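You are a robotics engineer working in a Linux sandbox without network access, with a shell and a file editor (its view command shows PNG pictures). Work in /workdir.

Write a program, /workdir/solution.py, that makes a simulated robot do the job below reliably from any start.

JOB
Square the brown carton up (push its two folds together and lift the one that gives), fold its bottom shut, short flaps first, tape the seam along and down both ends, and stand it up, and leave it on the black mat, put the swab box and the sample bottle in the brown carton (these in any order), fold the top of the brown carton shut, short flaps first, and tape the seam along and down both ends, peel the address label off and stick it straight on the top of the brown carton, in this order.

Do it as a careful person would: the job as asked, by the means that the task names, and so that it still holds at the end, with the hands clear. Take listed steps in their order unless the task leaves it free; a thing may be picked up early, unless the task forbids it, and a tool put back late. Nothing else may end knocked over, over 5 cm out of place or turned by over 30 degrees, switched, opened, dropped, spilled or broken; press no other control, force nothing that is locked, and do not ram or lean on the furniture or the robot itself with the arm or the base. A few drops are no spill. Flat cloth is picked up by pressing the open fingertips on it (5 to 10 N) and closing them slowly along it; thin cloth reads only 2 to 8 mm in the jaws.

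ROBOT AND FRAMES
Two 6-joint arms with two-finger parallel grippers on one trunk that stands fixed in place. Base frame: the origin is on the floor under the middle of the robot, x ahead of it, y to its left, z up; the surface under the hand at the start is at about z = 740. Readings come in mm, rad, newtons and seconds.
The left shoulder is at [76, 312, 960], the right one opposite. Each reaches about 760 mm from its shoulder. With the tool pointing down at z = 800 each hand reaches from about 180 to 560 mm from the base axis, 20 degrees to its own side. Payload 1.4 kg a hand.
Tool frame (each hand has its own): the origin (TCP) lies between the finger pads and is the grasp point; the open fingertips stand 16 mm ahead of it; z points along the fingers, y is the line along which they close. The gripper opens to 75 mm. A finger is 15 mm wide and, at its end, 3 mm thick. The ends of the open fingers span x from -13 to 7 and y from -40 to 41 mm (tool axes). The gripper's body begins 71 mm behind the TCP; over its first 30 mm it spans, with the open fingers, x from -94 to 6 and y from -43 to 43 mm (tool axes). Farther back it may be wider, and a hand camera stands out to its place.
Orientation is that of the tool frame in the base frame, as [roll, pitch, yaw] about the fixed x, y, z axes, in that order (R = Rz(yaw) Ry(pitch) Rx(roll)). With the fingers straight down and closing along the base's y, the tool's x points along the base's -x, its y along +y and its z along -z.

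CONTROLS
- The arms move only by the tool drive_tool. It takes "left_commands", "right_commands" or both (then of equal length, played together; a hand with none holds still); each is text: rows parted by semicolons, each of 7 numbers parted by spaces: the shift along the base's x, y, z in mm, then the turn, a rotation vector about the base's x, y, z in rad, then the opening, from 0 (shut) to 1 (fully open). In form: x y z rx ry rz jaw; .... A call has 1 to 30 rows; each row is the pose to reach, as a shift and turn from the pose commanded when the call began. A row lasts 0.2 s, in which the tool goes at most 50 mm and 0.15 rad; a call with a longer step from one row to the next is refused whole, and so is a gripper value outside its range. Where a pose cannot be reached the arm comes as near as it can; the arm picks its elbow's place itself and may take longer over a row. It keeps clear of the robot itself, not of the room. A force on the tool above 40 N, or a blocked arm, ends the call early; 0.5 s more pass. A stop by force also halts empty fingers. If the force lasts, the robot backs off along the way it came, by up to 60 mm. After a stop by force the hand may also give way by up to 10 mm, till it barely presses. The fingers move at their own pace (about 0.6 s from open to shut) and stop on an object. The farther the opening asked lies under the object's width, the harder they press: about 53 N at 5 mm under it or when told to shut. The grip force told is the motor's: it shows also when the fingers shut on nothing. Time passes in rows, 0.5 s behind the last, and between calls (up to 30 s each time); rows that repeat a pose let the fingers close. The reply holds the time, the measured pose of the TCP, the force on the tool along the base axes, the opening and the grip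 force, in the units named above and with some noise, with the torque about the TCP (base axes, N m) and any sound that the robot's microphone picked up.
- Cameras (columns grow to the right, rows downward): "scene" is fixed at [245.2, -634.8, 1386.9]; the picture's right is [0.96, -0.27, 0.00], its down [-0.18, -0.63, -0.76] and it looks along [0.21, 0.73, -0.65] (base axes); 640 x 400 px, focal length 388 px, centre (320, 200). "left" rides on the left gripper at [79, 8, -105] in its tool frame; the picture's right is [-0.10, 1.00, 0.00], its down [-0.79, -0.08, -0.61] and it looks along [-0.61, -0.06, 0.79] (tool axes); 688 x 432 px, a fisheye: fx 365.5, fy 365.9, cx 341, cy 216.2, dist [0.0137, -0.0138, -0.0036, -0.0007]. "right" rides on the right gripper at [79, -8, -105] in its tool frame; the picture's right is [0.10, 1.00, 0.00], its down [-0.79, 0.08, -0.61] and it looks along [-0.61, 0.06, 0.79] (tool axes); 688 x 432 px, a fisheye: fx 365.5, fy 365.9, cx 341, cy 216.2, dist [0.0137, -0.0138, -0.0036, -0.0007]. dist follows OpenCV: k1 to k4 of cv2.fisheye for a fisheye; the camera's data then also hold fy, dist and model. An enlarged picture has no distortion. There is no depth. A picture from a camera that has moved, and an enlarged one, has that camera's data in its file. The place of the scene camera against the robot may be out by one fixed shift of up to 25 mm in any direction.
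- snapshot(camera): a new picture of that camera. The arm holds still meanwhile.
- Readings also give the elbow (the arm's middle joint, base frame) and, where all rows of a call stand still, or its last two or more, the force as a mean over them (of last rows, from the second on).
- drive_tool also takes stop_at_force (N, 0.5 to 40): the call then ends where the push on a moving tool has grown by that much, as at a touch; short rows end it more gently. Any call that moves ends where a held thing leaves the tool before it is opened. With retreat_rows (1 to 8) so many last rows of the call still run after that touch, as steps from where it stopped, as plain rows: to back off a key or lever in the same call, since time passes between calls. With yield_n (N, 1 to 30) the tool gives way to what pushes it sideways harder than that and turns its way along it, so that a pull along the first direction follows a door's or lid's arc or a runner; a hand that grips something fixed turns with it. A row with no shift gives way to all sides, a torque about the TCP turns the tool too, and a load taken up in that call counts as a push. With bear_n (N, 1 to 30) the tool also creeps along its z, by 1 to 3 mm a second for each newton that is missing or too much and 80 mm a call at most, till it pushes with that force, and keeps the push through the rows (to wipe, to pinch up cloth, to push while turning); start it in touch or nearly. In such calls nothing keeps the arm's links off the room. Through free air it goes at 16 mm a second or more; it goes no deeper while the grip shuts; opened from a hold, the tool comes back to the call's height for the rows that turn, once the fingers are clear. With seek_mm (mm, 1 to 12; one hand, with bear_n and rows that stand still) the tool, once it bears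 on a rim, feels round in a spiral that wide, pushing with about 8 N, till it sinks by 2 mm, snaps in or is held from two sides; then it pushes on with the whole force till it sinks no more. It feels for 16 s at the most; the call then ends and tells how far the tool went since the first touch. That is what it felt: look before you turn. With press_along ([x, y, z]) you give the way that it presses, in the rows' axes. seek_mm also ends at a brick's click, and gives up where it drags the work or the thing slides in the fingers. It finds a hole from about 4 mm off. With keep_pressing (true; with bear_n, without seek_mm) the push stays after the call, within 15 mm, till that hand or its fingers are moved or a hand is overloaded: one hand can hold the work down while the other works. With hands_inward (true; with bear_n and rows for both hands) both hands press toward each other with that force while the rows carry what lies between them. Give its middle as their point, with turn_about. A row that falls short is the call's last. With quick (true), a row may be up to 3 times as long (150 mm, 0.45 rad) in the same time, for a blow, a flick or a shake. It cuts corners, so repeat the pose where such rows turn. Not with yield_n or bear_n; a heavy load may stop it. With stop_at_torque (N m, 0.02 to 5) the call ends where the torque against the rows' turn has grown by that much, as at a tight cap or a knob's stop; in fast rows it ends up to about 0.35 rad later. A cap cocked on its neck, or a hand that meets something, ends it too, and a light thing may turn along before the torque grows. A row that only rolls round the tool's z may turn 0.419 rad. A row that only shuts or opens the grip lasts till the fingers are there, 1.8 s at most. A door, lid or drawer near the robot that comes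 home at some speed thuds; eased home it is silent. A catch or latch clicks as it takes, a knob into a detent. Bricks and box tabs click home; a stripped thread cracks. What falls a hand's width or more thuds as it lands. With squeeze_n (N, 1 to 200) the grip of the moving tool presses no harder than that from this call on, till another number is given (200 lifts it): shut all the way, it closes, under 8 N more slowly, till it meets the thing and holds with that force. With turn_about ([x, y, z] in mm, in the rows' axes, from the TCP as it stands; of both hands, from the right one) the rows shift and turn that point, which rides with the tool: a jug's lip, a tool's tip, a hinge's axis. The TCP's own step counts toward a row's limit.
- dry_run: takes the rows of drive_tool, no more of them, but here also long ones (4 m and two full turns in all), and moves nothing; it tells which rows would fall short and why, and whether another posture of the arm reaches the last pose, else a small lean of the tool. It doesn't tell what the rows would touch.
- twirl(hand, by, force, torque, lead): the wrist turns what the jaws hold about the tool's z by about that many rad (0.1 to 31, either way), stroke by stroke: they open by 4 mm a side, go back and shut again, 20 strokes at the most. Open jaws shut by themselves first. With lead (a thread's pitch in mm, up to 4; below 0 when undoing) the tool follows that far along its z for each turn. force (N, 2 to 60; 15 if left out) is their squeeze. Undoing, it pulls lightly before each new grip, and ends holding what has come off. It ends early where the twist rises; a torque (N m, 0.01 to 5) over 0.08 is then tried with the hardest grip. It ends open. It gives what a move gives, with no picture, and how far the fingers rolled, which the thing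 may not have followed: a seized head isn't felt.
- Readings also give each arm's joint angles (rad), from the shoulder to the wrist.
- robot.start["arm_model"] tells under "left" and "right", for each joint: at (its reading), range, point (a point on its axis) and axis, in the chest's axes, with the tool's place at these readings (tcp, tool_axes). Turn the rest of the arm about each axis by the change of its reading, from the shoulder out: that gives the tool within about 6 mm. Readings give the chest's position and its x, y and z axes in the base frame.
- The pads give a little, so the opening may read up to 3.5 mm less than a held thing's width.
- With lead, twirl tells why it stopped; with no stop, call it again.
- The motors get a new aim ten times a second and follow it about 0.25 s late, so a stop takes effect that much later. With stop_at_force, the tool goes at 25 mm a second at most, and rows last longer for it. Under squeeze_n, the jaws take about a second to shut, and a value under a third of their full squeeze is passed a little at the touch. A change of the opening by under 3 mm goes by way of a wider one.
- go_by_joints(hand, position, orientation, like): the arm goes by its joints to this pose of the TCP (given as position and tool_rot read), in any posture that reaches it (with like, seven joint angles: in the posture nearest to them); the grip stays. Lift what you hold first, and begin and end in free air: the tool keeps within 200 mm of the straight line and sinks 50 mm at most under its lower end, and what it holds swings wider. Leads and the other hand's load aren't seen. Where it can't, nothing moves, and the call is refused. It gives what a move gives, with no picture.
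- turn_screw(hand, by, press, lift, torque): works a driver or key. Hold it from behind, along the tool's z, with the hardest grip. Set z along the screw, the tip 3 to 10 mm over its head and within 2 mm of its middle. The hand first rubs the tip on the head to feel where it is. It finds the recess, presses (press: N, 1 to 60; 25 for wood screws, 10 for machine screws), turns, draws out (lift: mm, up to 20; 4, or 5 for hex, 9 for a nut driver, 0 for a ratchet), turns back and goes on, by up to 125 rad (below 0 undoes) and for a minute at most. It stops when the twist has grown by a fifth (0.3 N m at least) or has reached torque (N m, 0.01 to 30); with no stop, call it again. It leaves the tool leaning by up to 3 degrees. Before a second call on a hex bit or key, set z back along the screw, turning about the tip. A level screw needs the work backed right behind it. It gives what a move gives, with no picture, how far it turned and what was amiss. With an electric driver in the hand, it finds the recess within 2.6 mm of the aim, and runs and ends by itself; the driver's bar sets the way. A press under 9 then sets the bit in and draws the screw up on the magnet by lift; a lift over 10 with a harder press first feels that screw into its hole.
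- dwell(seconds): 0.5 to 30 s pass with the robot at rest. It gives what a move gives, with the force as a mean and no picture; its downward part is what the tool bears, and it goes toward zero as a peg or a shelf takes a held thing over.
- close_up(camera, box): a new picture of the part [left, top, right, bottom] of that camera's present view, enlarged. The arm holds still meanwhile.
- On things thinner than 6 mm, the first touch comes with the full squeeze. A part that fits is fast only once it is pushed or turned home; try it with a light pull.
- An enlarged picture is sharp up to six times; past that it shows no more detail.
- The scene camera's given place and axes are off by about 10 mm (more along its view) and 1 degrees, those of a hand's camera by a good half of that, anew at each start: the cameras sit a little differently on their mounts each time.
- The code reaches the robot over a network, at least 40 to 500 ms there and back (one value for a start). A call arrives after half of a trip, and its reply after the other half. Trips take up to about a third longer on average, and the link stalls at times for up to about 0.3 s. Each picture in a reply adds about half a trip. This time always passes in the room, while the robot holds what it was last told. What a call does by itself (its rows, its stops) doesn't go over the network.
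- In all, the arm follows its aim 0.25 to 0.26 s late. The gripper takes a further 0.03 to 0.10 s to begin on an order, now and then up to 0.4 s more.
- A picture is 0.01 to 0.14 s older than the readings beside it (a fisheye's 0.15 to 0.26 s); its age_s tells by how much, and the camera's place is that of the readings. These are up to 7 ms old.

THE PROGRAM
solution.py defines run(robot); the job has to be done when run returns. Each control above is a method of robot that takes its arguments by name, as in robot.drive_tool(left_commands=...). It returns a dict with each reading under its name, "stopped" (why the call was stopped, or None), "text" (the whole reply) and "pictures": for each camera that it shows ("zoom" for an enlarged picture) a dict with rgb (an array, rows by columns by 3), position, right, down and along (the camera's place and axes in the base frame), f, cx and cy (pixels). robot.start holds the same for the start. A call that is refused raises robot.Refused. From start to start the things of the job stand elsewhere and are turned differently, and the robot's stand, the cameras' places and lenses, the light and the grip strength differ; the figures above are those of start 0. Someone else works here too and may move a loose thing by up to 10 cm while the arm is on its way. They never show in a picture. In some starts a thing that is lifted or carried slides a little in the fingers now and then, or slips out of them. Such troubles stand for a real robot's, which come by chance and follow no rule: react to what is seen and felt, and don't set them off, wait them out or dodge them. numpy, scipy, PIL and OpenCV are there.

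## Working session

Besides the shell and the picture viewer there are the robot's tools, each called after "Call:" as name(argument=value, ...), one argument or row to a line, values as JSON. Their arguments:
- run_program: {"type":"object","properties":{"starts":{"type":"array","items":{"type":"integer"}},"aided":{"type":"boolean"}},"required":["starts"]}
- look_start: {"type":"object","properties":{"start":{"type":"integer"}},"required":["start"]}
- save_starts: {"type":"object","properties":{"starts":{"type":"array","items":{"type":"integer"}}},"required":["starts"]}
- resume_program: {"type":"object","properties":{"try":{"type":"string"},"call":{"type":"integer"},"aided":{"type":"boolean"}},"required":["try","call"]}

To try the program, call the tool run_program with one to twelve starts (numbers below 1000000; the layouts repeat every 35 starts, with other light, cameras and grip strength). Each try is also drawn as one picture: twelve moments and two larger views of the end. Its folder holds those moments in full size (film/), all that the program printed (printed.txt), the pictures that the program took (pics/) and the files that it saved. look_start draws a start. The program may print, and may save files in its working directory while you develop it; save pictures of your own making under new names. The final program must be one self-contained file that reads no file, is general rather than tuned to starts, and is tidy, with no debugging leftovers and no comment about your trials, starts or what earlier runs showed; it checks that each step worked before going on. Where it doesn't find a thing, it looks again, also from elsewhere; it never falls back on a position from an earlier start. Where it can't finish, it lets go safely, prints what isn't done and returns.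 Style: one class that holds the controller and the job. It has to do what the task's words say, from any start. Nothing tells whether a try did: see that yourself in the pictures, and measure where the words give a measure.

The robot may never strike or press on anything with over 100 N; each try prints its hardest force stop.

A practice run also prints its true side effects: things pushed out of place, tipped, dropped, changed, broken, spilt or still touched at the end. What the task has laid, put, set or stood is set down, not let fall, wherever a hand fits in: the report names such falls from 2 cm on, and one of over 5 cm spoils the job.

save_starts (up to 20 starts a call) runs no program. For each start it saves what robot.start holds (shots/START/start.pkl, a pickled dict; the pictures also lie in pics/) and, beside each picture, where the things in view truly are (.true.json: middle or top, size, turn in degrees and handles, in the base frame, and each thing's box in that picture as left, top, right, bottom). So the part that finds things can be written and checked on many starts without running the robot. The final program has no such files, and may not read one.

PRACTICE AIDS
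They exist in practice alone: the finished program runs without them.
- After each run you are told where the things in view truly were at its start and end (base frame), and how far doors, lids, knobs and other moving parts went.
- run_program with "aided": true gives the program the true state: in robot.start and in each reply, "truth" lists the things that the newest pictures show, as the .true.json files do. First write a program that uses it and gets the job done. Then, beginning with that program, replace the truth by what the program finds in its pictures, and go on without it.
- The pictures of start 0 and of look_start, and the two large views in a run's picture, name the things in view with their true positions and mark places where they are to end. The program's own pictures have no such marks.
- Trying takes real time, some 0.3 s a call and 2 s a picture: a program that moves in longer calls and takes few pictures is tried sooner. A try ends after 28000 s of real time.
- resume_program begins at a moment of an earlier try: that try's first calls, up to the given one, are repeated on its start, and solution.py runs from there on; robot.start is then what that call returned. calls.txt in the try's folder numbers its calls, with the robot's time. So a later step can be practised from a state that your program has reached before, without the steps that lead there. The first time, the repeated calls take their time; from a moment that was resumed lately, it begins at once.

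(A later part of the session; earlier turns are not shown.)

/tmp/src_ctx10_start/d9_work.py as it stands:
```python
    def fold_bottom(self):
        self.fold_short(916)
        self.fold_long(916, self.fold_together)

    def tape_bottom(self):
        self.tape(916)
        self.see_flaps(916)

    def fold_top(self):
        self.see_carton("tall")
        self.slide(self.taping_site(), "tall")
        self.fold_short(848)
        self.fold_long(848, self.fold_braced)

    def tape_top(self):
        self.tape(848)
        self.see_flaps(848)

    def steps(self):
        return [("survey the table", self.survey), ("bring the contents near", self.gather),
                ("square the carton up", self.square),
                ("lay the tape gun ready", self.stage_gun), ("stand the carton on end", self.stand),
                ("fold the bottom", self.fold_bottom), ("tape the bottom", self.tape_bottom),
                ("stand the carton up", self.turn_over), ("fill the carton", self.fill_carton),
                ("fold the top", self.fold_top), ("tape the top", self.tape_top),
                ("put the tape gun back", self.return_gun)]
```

```bash
cd /workdir; cat src/d6_load.py; cat src/d9_work.py
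```

```text
    # ------------------------------------------------------------------------- filling

    @staticmethod
    def stowing(name, place, pitch, low, high):
        """The way of the left hand with a thing, from above the carton's flaps down to its floor."""
        if name == "box":
            stages = ((6, 980, high), (14, 886, (low + high) / 2), (22, 826, low), (22, 786, low))
            R = rz(-90) @ leaning(1, pitch, 0)
            return [on(place, vec(x, 1.2 * pitch, z + 0.1 * low), ry(-tilt) @ R, point=ZERO) for x, z, tilt in stages]
        stages = ((-20, 1008, 1), (-28, 919, 0.5), (-35, 874, 0), (-35, 824, 0))
        return [on(place, vec(x, 0, z), leaning(1, pitch + share * (high - pitch), 0), point=ZERO)
                for x, z, share in stages]

    def stowing_leeway(self, name, *settings):
        return 4.5 * np.min([self.joints("left", target)[1] for target in self.stowing(name, *settings)], 0)

    def loading_leeway(self, x, y, yaw):
        """How well the carton stands there to be filled: free, on the mat, and within the left hand's reach."""
        site, mat = vec(x, y, yaw), self.places["mat"]
        overhang = np.maximum(mat[0] - 66 - x, y - mat[1] - 85)
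        return np.min([self.site_leeway(site) - 5, self.stowing_leeway("box", site, 0, 18, 34), 25 - 0.6 * overhang,
                       self.stowing_leeway("bottle", site, 10, 0, 34)], 0)

    def loading_site(self):
        """The nearest place that suits the filling, and its leeway."""
        mat = self.places["mat"]
        return self.choose(self.loading_leeway, self.places["carton"], (mat[0] - 90, mat[1] - 85, -12),
                           (mat[0] + 66, mat[1] + 120, 8), 32)

    def bring_to_loading_site(self):
        site, best = self.loading_site()
        self.trace("plan", "load", site, best, self.places["carton"], self.loading_leeway(*self.places["carton"]))

        def loadable():
            place = self.places["carton"]
            return self.loading_leeway(*place) > min(8, best - 6) and (np.abs(place - site) < (35, 35, 10)).all()

        self.slide(site, TALL, (3, 4, 2), loadable)

    def plan_grip(self, name, free):
        """The left hand's grip on the box or the bottle, and its leeway; unless free, one that suits the carton."""
        place, (off, height) = self.places[name], HANDLES[name]
        toward = wrap(atan(place[1] - 300, place[0] - 60) - place[2])

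        def grip(heading, pitch, lean, along):
            return vec(along * cos(heading), along * sin(heading), height), rz(heading) @ leaning(1, pitch, lean)

        def plan(heading, pitch, turn, lean, along):
            return self.choose(lambda *settings: self.grasp_leeway("left", name, place, *grip(*settings)),
                               (heading, pitch, 0, off), (heading - turn, 0, -lean, off - 1.8 * along),
                               (heading + turn, 60 if free else 12, lean, off + along), 12)

        if name == "bottle":
            plans = [plan(toward, 10, 100, 0, 0)]
        else:
            plans = [plan(heading, 0, 0, 16 * free, 26 * free)
                     for heading in sorted((0, 180), key=lambda heading: abs(wrap(heading - toward)))]
        settings, leeway = max(plans, key=lambda plan: min(plan[1], 10))
        self.trace("plan", name, free, settings, leeway)
        return grip(*settings), leeway

    def fetch(self, *names):
        """Moves to a handier spot what stands on the mat, or cannot be gripped upright where it stands."""
        for name in names:
            self.find("left", name)
            on_mat = (2 * np.abs(self.places[name] - self.places["mat"])[:2] < MAT_SIZE).all()
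            if on_mat or self.plan_grip(name, False)[1] < 3:
                self.pick("left", name, lambda: self.plan_grip(name, True)[0])
                self.put("left", self.near_spot())

    def inside(self, name):
        """Looks down into the carton; tells whether the thing's colour shows there."""
        place = self.places["carton"]
        view = self.look("left", at(place, 790 * Z), distance=(300, 400), steep=(76, 88))
        opening = project(view.eye, at(place, block(140, 200, BOTTOM, BOTTOM)[:4])).astype(np.int32)
        within = cv2.fillConvexPoly(np.zeros((HEIGHT, WIDTH), np.uint8), opening, 1) > 0
        count = (evidence(view, "green" if name == "box" else "shaded blue")[within] > 0).sum()
        self.trace("inside", [view], [("brown", TALL, 1)], place, count)
        return count > 150

    def stow(self, name):
        """Puts a thing down in the carton."""
        if name not in self.solids and self.inside(name):
            return
        self.bring_to_loading_site()
        self.fetch(name)
        self.pick("left", name, lambda: self.plan_grip(name, False)[0], -2)
        place, pitch = self.places["carton"], np.degrees(np.arcsin(-self.arms["left"].held[2][2, 0]))
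        tilts = self.choose(lambda *tilts: self.stowing_leeway(name, place, pitch, *tilts),
                            (10, 20), (8, 10), (22, 40))[0]
        way = self.stowing(name, place, pitch, *tilts)
        self.travel("left", way[0])
        for target in way[:3]:
            self.reach(15, 3, left=target)
            self.trace("stow")
        self.lower("left", shifted(way[3], 2 * Z))
        self.trace("down", self.lag("left"))
        self.release("left", 0.72 if name == "box" else 0.66)
        self.move(15, 1, left=way[2::-1])
        self.trace("out")
        if not self.inside(name):
            raise RuntimeError("the %s is not in the carton" % name)

    def near_spot(self):
        """A free spot for what the left hand holds, where it can be taken again with an upright grip."""
        mat, (name, point, R) = self.places["mat"], self.arms["left"].held
        upright = rz(atan(R[1, 1], R[0, 1]) - 90) @ leaning(1, 8, 0)

        def leeway(x, y, yaw):
            place = vec(x, y, yaw)
            return np.min([self.free_spot(name, place) - 10]
                          + [self.grasp_leeway("left", name, place, point, axes) for axes in (R, upright)], 0)

        return self.choose(leeway, (430, mat[1] + 305, 0), (280, mat[1] + 245, -180), (520, mat[1] + 340, 180))[0]

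    # ------------------------------------------------------------------------- the job

    def make_room(self):
        """Brings the contents near, and lays the gun aside if it hinders the hand that will open the carton."""
        self.fetch(*HANDLES)
        flat = self.places["carton"]
        if self.squaring_site(flat)[1] < 13:
            site = self.squaring_site(flat, ["gun"])[0]
            way = np.linspace(*(at(place, -70 * Y) + place * Z for place in (flat, site)), 4)
            reserved = [solid(place, block(*FLAT_SIZE, TABLE, 751)) for place in way]
            reserved.append(solid(site, block(130, 100, TABLE, 790, -20, -290)))
            if self.plan_stage([self.gun_grip()[0]], reserved)[1] > 7:
                self.stage_gun(reserved=reserved)

    def prepare_taping(self):
        """Chooses where the carton will be taped, and lays the gun ready, clear of its way there."""
        self.sites = {top: self.taping_site(top) for top in (BOTTOM, TOP)}
        way = np.linspace(self.places["carton"], self.sites[BOTTOM], 3)
        self.stage_gun(by_the_neck(), reserved=[solid(place, block(235, 2 * END, TABLE, 790)) for place in way])

    def bring_to_taping_site(self):
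        self.see_carton(TALL)
        self.slide(self.sites[TOP], TALL)

    def settle_on_mat(self):
        """Slides the carton in if a corner stands over the mat's edge."""
        place, mat = self.places["carton"], self.places["mat"]
        if (np.abs(at(place, SHUT) - mat * (1, 1, 0))[:, :2] > np.array(MAT_SIZE) / 2 - 1).any():
            self.slide(mat + (place - mat).clip((-45, -65, 0), (45, 65, 0)), SHUT, (12, 12, 6))

    def close(self, top):
        if self.taped != top:
            self.fold_long(top)
            self.tape(top)
        self.check_tape(top)

    def steps(self):
        return [("survey the table", self.survey),
                ("make room", self.make_room),
                ("square the carton up", self.square),
                ("lay the tape gun ready", self.prepare_taping),
                ("stand the carton on end", self.stand),
                ("fold the short bottom flaps", lambda: self.fold_short(BOTTOM)),
                ("fold and tape the long bottom flaps", lambda: self.close(BOTTOM)),
                ("stand the carton up", self.turn_over),
                ("put the swab box in", lambda: self.stow("box")),
                ("put the sample bottle in", lambda: self.stow("bottle")),
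                ("slide the carton back", self.bring_to_taping_site),
                ("fold the short top flaps", lambda: self.fold_short(TOP)),
                ("fold and tape the long top flaps", lambda: self.close(TOP)),
                ("leave the carton on the mat", self.settle_on_mat),
                ("put the tape gun back", self.return_gun),
                ("stick the label on", self.label)]

    def withdraw(self, hand):
        """Stops pressing, frees fingers that are shut on the carton and lifts the hand out of the things."""
        arm, pose = self.arms[hand], self.pose(hand)
        arm.goal, arm.force, arm.bias = arm.q, ZERO, np.zeros(6)
        if arm.held and arm.width < GRIPS[arm.held[0]][2][0] - 4:
            name, point, R = arm.held
            axes = pose.R @ R.T
            self.places[name] = vec(*(pose.p - axes @ (point * (1, 1, 0)))[:2], atan(axes[1, 0], axes[0, 0]))
            self.release(hand, 0)
        elif not len(arm.cargo) and arm.jaw == 0 and arm.width > 2:
            self.release(hand, min(1, arm.width / 75 + 0.2))
        lifts = aim(pose.p + np.arange(0, 180, 15)[:, None] * Z, pose.R, point=ZERO)
        q, slack = self.joints(hand, lifts)
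        enough = (self.room(hand, q, ignore=["arm"]) > 12) | np.r_[slack[1:] < 0, True]
        self.move(10, **{hand: aim(lifts.p[enough.argmax()], pose.R, point=ZERO)})

    def put_away(self, hand):
        """Sets what the hand holds down where it came from, and parks the arm."""
        arm = self.arms[hand]
        if arm.held:
            self.put(hand, self.places[arm.held[0]])
        self.park(hand)
        self.rest(hand)

    def recover(self):
        """Brings both arms to rest, clear of everything."""
        if "mat" in self.places:
            for _ in range(3):
                if all([self.attempt(lambda: action(hand))
                        for action in (self.withdraw, self.put_away) for hand in SIDES]):
                    break
        if "gun" in self.homes and not self.arms["right"].held:
            self.attempt(lambda: self.find("right", "gun"))

    @staticmethod
    def attempt(action):
        try:
            action()
        except Exception as trouble:
            print("Trouble:", trouble)
            return False
        return True

    def give_up(self):
        """Leaves the label on its feeder and the gun in its place."""
        if len(self.arms["left"].cargo) and not self.arms["left"].held:
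            self.travel("left", on(self.places["label"], vec(-50, -20, 880), leaning(1, 58, 0) @ rz(-90)))
            self.release("left", 0.5)
        if "gun" in self.homes and abs(wrap(self.places["gun"][2] - self.homes["gun"][2])) > 15:
            self.return_gun()

    def persist(self, step):
        """Each step looks at how things stand, so one that fails can be begun again once the hands are free."""
        for _ in range(5):
            if self.attempt(step):
                return True
            self.recover()
            if any(arm.held for arm in self.arms.values()):
                break
        return False

    def work(self):
        steps = self.steps()
        for number, (_, step) in enumerate(steps):
            if not self.persist(step):
                self.attempt(self.give_up)
                print("Not done: " + "; ".join(name for name, _ in steps[number:]))
                break
        self.recover()
```

```bash
cd /workdir; ls runs/109_start171 | head -60; cat src/d2_pick.py; cat src/b_things.py
```

```text
calls.txt
film
film.png
k01_locate_box.pkl
k02_locate_box.pkl
k03_locate_box.pkl
k04_locate_box.pkl
k05_locate_box.pkl
k06_locate_box.pkl
k07_locate_box.pkl
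k08_locate_box.pkl
k09_locate_box.pkl
k10_locate_box.pkl
log.txt
pics
printed.txt
solution.py
step0.pkl
survey.jpg
v01_locate_box.jpg
v02_locate_box.jpg
v03_locate_box.jpg
v04_locate_box.jpg
v05_locate_box.jpg
v06_locate_box.jpg
v07_locate_box.jpg
v08_locate_box.jpg
v09_locate_box.jpg
v10_locate_box.jpg
    # ------------------------------------------------------------------------- picking and placing

    def locate(self, hand, name):
        """Finds a thing anew in the hand's view, or else from elsewhere; tells whether the hand is still over it."""
        before, view = self.places[name], self.snap(hand)
        turn, shape = HAUNTS[name][2][2], SHAPES[name]

        def likely(places):
            """A thing is not seen in or behind the carton, and is sooner near where it was than far off."""
            sight = np.linspace(view.eye[0], at(places, shape[:2][-1][1].mean(0)), 12, axis=1)
            points = np.hstack([sight] + [at(places[:, None], corners) for _, corners, _ in shape[:2]])
            return (box_gap(points, -10, self.solids["carton"]) > 0) / (1 + norm((places - before)[:, :2]) / 1000)

        for count, spread in enumerate((130, 150, 300, 450)):
            for far, enough in ((25, 0.68), (spread, 0.58), (15, 0.5)):
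                around = far, far, turn if far == spread else turn / 8
                place = self.fit([view], shape, before, around, 2000, likely)[0]
                right, seen = fill([view], shape[:2], place)
                self.trace("locate " + name, [view], name, place, place - before, right, seen)
                if right > enough and seen > 0.3:
                    if name == "gun" and view.eye[1][:, 2] @ rz(place[2]) @ X < 0:
                        place = self.fit([view], shape + BUTT_END, place, (14, 6, 4), 500)[0]
                    sight = unit(at(place, shape[0][1].mean(0)) - view.eye[0])
                    if name != "gun" and sight[2] > -0.37:  # a level sight tells little of a small thing's distance
                        farther = (place - before)[:2] @ sight[:2]
                        if abs(farther) > 40:
                            break
                        place = place - farther * sight * (1, 1, 0)
                    self.note(name, place)
                    return count == 0 and (np.abs(place - before) < (20, 20, 12)).all()
            view = self.look(hand, at(before, 770 * Z), novelty=25)
        raise RuntimeError("the %s is not in sight" % name)

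    def find(self, hand, name):
        """Looks for a thing if it has slipped out of the hand."""
        if name not in self.solids:
            self.peer(hand, at(self.places[name], 770 * Z))
            self.locate(hand, name)

    def pick(self, hand, name, plan, tightest=-8):
        """Picks a thing up; the plan gives the TCP and the tool's axes in the thing's frame."""
        narrow, squeeze, (least, most) = GRIPS[name]
        self.park(OTHER[hand])
        self.find(hand, name)
        for count in range(8):
            point, R = plan()
            leeway = self.grasp_leeway(hand, name, self.places[name], point, R)
            opening = narrow + np.clip((leeway - 4) / 37.5, 0, 0.2)
            if leeway < tightest:
                if count > 2:
                    raise RuntimeError("there is no room to grip the %s" % name)
                self.look(hand, at(self.places[name], 770 * Z), steep=(60, 88), novelty=25)
                self.locate(hand, name)
                continue

            def grasp(height):
                return over(on(self.places[name], point, R, opening, point=ZERO), SIDES[hand], height)

            self.travel(hand, grasp(100), hold=1)
            if not self.locate(hand, name):
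                continue
            self.reach(within=3, **{hand: grasp(48)})
            if not self.locate(hand, name):
                continue
            self.reach(within=2.5, **{hand: grasp(36)})
            self.reach(9, 2.5, **{hand: grasp(0)})
            width = self.grip(hand, 0, squeeze)
            self.trace("grip " + name, width, leeway)
            if least < width < most:
                self.take(hand, name, point, R)
                lifts = 33 * Z + np.vstack([ZERO, rz(np.arange(0, 360, 45)) @ (20 * X)])
                q, slack = self.joints(hand, shifted(grasp(0), lifts))
                best = (np.minimum(self.room(hand, q), 10) + 30 * np.minimum(slack, 0)).argmax()
                self.move(12, **{hand: shifted(grasp(0), lifts[best], 0)})
                return
            self.grip(hand, opening)
            self.move(**{hand: grasp(60)})
        raise RuntimeError("the %s cannot be gripped" % name)

    def take(self, hand, name, point, R):
        """From now on the thing counts as a part of the hand."""
        arm = self.arms[hand]
        arm.held, arm.cargo = (name, point, R), cargo(name, point, R)
        arm.weight, arm.balance = GUN_WEIGHT * (name == "gun"), (GUN_BALANCE - point) @ R
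        arm.sag = np.interp(arm.weight * norm(arm.balance), (300, 360), (0, 0.27))  # by so much a mm of its length
        self.solids.pop(name, None)
        self.homes.setdefault(name, self.places[name])

    def see_gun(self):
        """Sees with the left camera how the gun, held by its neck, has shifted and turned in the fingers."""
        view = self.look("left", self.where("right", 130 * X), distance=(280, 400), steep=(25, 50), inward=(60, 110))
        pose, (point, R) = self.pose("right"), by_the_neck()

        def parts(x):
            return [pose.p + ((corners - point) @ R @ back(ry(x[..., 3])) + x[..., None, :3]) @ pose.R.T
                    for _, corners, _ in SHAPES["gun"]]

        found = climb(lambda x: sum(cover(view, "gaudy", project(view.eye, part)[:, None]) for part in parts(x)),
                      np.zeros(4), (15, 8, 15, 35), self.rng)[0]
        share = fill([view], [("gaudy", parts(found)[1], 1)], ZERO)[0]
        self.trace("held gun", [view], [("gaudy", part, 1) for part in parts(found)], ZERO, found, share)
        if share < 0.6:
            raise RuntimeError("the tape gun is not in the hand")
        return found

    def lower(self, hand, target):
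        """Lowers the held thing until it stands, which comes early if it has slid in the fingers."""
        for height in (36, 29, 22, 15, 9, 3, -2):
            self.move(6, 1, **{hand: shifted(target, height * Z)})
            lag = self.lag(hand, ZERO)[2]
            if lag < -8:
                self.trace("plan", "lower", height, lag)
                self.move(6, 1, **{hand: shifted(target, (height - lag - 4) * Z)})
                return

    def release(self, hand, jaw):
        arm = self.arms[hand]
        arm.held, arm.cargo, arm.weight, arm.sag = None, np.zeros((0, 4)), 0, 0
        if hand == "right":
            self.seat = by_the_neck()
        self.drive({hand: [self.order(hand, arm.goal)]}, {hand: [arm.jaw]}, 1)
        self.grip(hand, jaw)

    def put(self, hand, place):
        """Sets what the hand holds down as it was gripped; if it has turned in the fingers, the table turns it back."""
        (name, point, R), balls = self.arms[hand].held, self.arms[hand].cargo
        target = on(place, point, R, point=ZERO)
        sunk = max(0, TABLE - 9 - ((point + balls[:, :3] @ R.T)[:, 2] - balls[:, 3]).min())
        hover = over(shifted(target, (35 + sunk) * Z), SIDES[hand], 25)
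        self.travel(hand, hover)
        self.reach(within=4, **{hand: hover})
        self.lower(hand, target)
        self.release(hand, GRIPS[name][0])
        self.move(20, **{hand: [shifted(target, 30 * Z), over(target, SIDES[hand], 70)]})
        self.note(name, place)
        self.trace("put " + name, place)

    def grasp_leeway(self, hand, name, place, point, R):
        grasp = on(place, point, R, GRIPS[name][0], point=ZERO)
        return self.leeway({hand: [grasp, shifted(grasp, 35 * Z), over(grasp, SIDES[hand], 100)]}, [name])

    def free_spot(self, name, place):
        """The gap that a thing at these places has to all else, and to the table's edges."""
        mat, balls = self.places["mat"], BALLS[name]
        gap = box_gap(at(place[..., None, :], balls[:, :3]), balls[:, 3], self.obstacles([name]))
        return np.minimum(gap, np.minimum(place[..., 0] - mat[0] + 125, mat[1] + 345 - place[..., 1]))

    def plan_stage(self, grips, reserved):
        """A spot near the gun's own, out of the carton's way, that suits these grips; and their leeway."""
        mat, home = self.places["mat"], self.homes.get("gun", self.places["gun"])
        self.solids["reserved"] = [solid(site, block(2 * SIDE, 2 * END, TABLE, top + 40))
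                                   for top, site in self.sites.items()] + list(reserved)

        def leeway(x, y, yaw):
            place = vec(x, y, yaw)
            return np.min([self.free_spot("gun", place)]
                          + [self.grasp_leeway("right", "gun", place, *grip) for grip in grips], 0)

        plans = [self.choose(leeway, (*home[:2], 60 * way), (mat[0] - 90, mat[1] - 480, 65 * way - 65),
                             (mat[0] + 190, mat[1] - 200, 65 * way + 65), 22, True) for way in (1, -1)]
        del self.solids["reserved"]
        self.trace("plan", *plans)
        return max(plans, key=lambda plan: min(plan[1], 20))

    def gun_grip(self, *places):
        """A grip on the gun's handle, best on its butt, that suits where it lies and these places; and its leeway."""
        def plan(point, heading, most):
            def grip(pitch, lean):
                return point, rz(heading) @ leaning(-1, pitch, lean)

            def leeway(*settings):
                return np.min([self.grasp_leeway("right", "gun", place, *grip(*settings))
                               for place in (self.places["gun"], *places)], 0)

            settings, gap = self.choose(leeway, (0, 0), -most, most, 15)
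            self.trace("plan", "gun grip", heading, settings, gap)
            return grip(*settings), gap

        plans = []
        for point, heading, *most in ((BUTT, 0, 55, 0), (NECK, 180, 15, 0), (BUTT, 0, 55, 25), (NECK, 180, 15, 25)):
            plans.append(plan(point, heading, np.array(most)))
            if plans[-1][1] > 2:
                break
        return max(plans, key=lambda plan: plan[1])

    def stage_gun(self, *grips, reserved=()):
        """Turns the gun round on the table, so that the hand can take it with these grips."""
        self.pick("right", "gun", lambda: self.gun_grip()[0])
        self.stage = self.plan_stage([self.arms["right"].held[1:], *grips], reserved)[0]
        self.put("right", self.stage)

    def take_gun(self, top):
        """Brings the gun to the carton's right end; if it slides more than the arm can make up for, grips it anew."""
        place = self.places["carton"]
        ready, least = self.roller(-END - 45, top - 50, 62), min(4, self.taping_reach(top, place)[1] - 3)
        for tolerance in (2, 4, 6, 8, 12):
            self.find("right", "gun")
            if self.grasp_leeway("right", "gun", self.places["gun"], *by_the_neck()) < -5:
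                self.stage_gun(by_the_neck())
            self.pick("right", "gun", by_the_neck)
            self.travel("right", ready, hold=1)
            along, _, across, turn = self.see_gun()
            self.arms["right"].cargo = cargo("gun", *by_the_neck(turn, across))
            for left_over in np.linspace(0, turn, 7):
                self.seat = by_the_neck(turn - left_over, across - 193 * sin(left_over))
                if self.taping_reach(top, place)[1] > least:
                    break
            if abs(along - 5) < 13 and abs(left_over) < tolerance:
                return
            self.put("right", self.stage)
        raise RuntimeError("the tape gun keeps sliding in the fingers")

    def return_gun(self):
        home = self.homes["gun"]
        self.find("right", "gun")
        if self.gun_grip(home)[1] < -4:
            self.stage_gun((BUTT, DOWN))
        self.pick("right", "gun", lambda: self.gun_grip(home)[0])
        self.put("right", home)
        self.locate("right", "gun")
        off = self.places["gun"] - home
        if norm(off[:2]) > 25 or abs(wrap(off[2])) > 15:
            raise RuntimeError("the tape gun is not back in its place")

# ----------------------------------------------------------------------------- the things

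TABLE, MAT_TOP = 740.0, 742.0
MAT_SIZE, FLAT_SIZE = (290, 390), (241, 342)
RIMS = {"mat": (*rim(*MAT_SIZE, MAT_TOP), "dark", 1.2), "flat": (*rim(*FLAT_SIZE, 751), "brown", 3.5)}
PLATFORM = solid(ZERO, block(336, 880, 800, 868))
FURNITURE = {  # round the mat
    "rack": block(600, 600, 0, 2000, 355, 680),
    "leaflet": block(300, 500, TABLE, 1010, 370, 0),
    "wall": block(300, 3000, 0, 2000, 520, 0),
    "towel": block(190, 400, TABLE, 798, -25, -615),
    "clutter": block(300, 300, TABLE, 800, 220, -650),
}
END, SIDE, BOARD, FLAP = 103.5, 73.5, 3.5, 70.0  # the carton's half length, half width, board and flaps
BOTTOM, TOP = 916.0, 848.0  # the height of its shut flaps when it stands upside down, and upright
TALL, SHUT = (block(2 * SIDE, 2 * END, MAT_TOP, top) for top in (BOTTOM, TOP))
LYING = block(174, 2 * END, MAT_TOP, 889)
LABEL_SIZE, FEEDER_EDGE = (114, 76), -33


def flapped(top, angles):
    """The standing carton's body and its upper flaps (near, far, left, right), bent in by these angles."""
    parts = [block(2 * SIDE, 2 * END, MAT_TOP, top - 1)]
    for angle, out, far, half in zip(angles, (-X, X, Y, -Y), (71.5, 71.5, 101.5, 101.5), (END, END, 70, 70)):
        plate = block(BOARD, 2 * half, 0, FLAP) @ back(rz(atan(out[1], out[0])) @ ry(-angle))
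        parts.append(plate + far * out + (top - 2) * Z)
    return np.array(parts)


SHAPES = {
    "flat": [("brown", block(*FLAT_SIZE, 745, 751), 1)],
    "box": [("green", block(105, 45, TABLE, 780), 1)],
    "bottle": [("blue", drum(19, 798, 814), 1)],
    "gun": [("gaudy", block(120, 22, 755, 783, -93, -17), 1), ("gaudy", drum(55, 745, 795, 37, 7.5), 1)],
    "label": [("white", block(*LABEL_SIZE, 815, 815), 1), ("dark", block(118, 120, TABLE, 814, 26), 1),
              ("dark", block(*LABEL_SIZE, 815, 815), -2)],
}
BUTT_END = [("gaudy", block(24, 20, 783, 783, x, -17), weight) for x, weight in ((-141, 10), (-165, -10))]
HAUNTS = {  # the hand that handles a thing, and the middle and spread of its places round the mat
    "gun": ("right", (50, -320, 0), (170, 130, 180)),
    "box": ("left", (0, 240, 0), (230, 160, 90)),
    "bottle": ("left", (20, 210, 0), (250, 190, 0)),
    "label": ("left", (130, 270, 0), (130, 110, 50)),
}
BULK = {
    "label": [block(118, 120, TABLE, 816, 26), block(*LABEL_SIZE, 811, 816)],
    "box": [SHAPES["box"][0][1]],
    "bottle": [drum(23, TABLE, 814)],
    "gun": [block(130, 24, TABLE, 785, -88, -17), block(112, 112, TABLE, 798, 37, 7.5),
            block(65, 48, TABLE, 798, 122, -40)],
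}
BALLS = {  # balls that fill the things that are carried
    "gun": np.array([(x, -17, 769, 17) for x in range(-140, -30, 20)] + [(105, -30, 769, 22)]
                    + [(37 + 30 * cos(a), 7.5 + 30 * sin(a), 769, 30) for a in range(0, 360, 45)]
                    + [(141, -50, z, 12.5) for z in (754, 769, 784)] + [(125, -30, z, 7) for z in (749, 769, 789)]),
    "box": grid((-32, 0, 32), [0], [760], [29]),
    "bottle": grid([0], [0], (764, 792), [28]),
}
GRIPS = {  # the fingers' least opening before the grip, their squeeze, and the widths that they may then read
    "gun": (0.7, 200, (15, 27)), "box": (0.8, 25, (36, 54)), "bottle": (0.75, 25, (32, 41)),
}
SQUARING_HANDS = (0, 0, 30, 28), (-40, 0, 23, 16), (40, 25, 35, 30)  # liked, least and most
HANDLES = {"box": (12, 775), "bottle": (0, 816)}  # the box is held off centre, to lie clear of the right flap
BUTT, NECK = vec(-75, -17, 766), vec(-52, -17, 766)  # where the gun's handle is gripped
HOLDS = (-18, 30, -35, 40, -15), (-5, -5, -30, 39, 38)  # settings that often suit the left hand on the carton
PRESSES = 9, 12, 15  # of the roller on the seam, try by try
GUN_WEIGHT, GUN_BALANCE = 4.3, vec(10, -5, 769)
ROLLER, ROLLER_RADIUS = vec(141, -50, 769), 12.5


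def by_the_neck(turn=0.0, shift=0.0):
    """The TCP and the tool's axes in the gun's frame, the gun being turned in the jaws and shifted along them."""
    R = rz(180) @ DOWN @ ry(-turn)
    return NECK - shift * R[..., 2], R


def cargo(name, point, R):
    """The balls of a thing in the frame of the tool that grips it."""
    return np.c_[(BALLS[name][:, :3] - point) @ R, BALLS[name][:, 3]]


def lying_tube(angle):
    """Corners of the carton opened by that angle, about the middle of the long wall that it lies on."""
    lean, rise = 140 * cos(angle), 140 * sin(angle) + 2 * BOARD
    ring = ((-END, 0 * rise), (END, 0 * rise), (END - lean, rise), (-END - lean, rise))
    return np.stack([vec(x, y, MAT_TOP + z) for x in (-120.5, 120.5) for y, z in ring], -2)


def standing_tube(angle):
    """Corners of the same when it stands on its top flaps, about its middle."""
    return np.stack([vec(x * sin(angle), y - x * cos(angle), z)
                     for x, y, z in block(2 * SIDE, 2 * END, MAT_TOP, 983)], -2)


def holding(place, top, x, y, heading, pitch, roll):
    """The shut left hand on the carton's top."""
    return on(place, vec(x, y, top), rz(heading) @ leaning(1, pitch, 0) @ rz(roll), 0)


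def pinch(place, side, point, pitch, off=0, force=0):
    """A shut hand on an end wall of the carton, which it touches with one corner only, so that the carton can pivot."""
    R = leaning(side, pitch, 38) @ rz(-20 * side)
    return on(place, point + side * (END + off) * Y, R, 0, -side * force * Y, CORNER)
```

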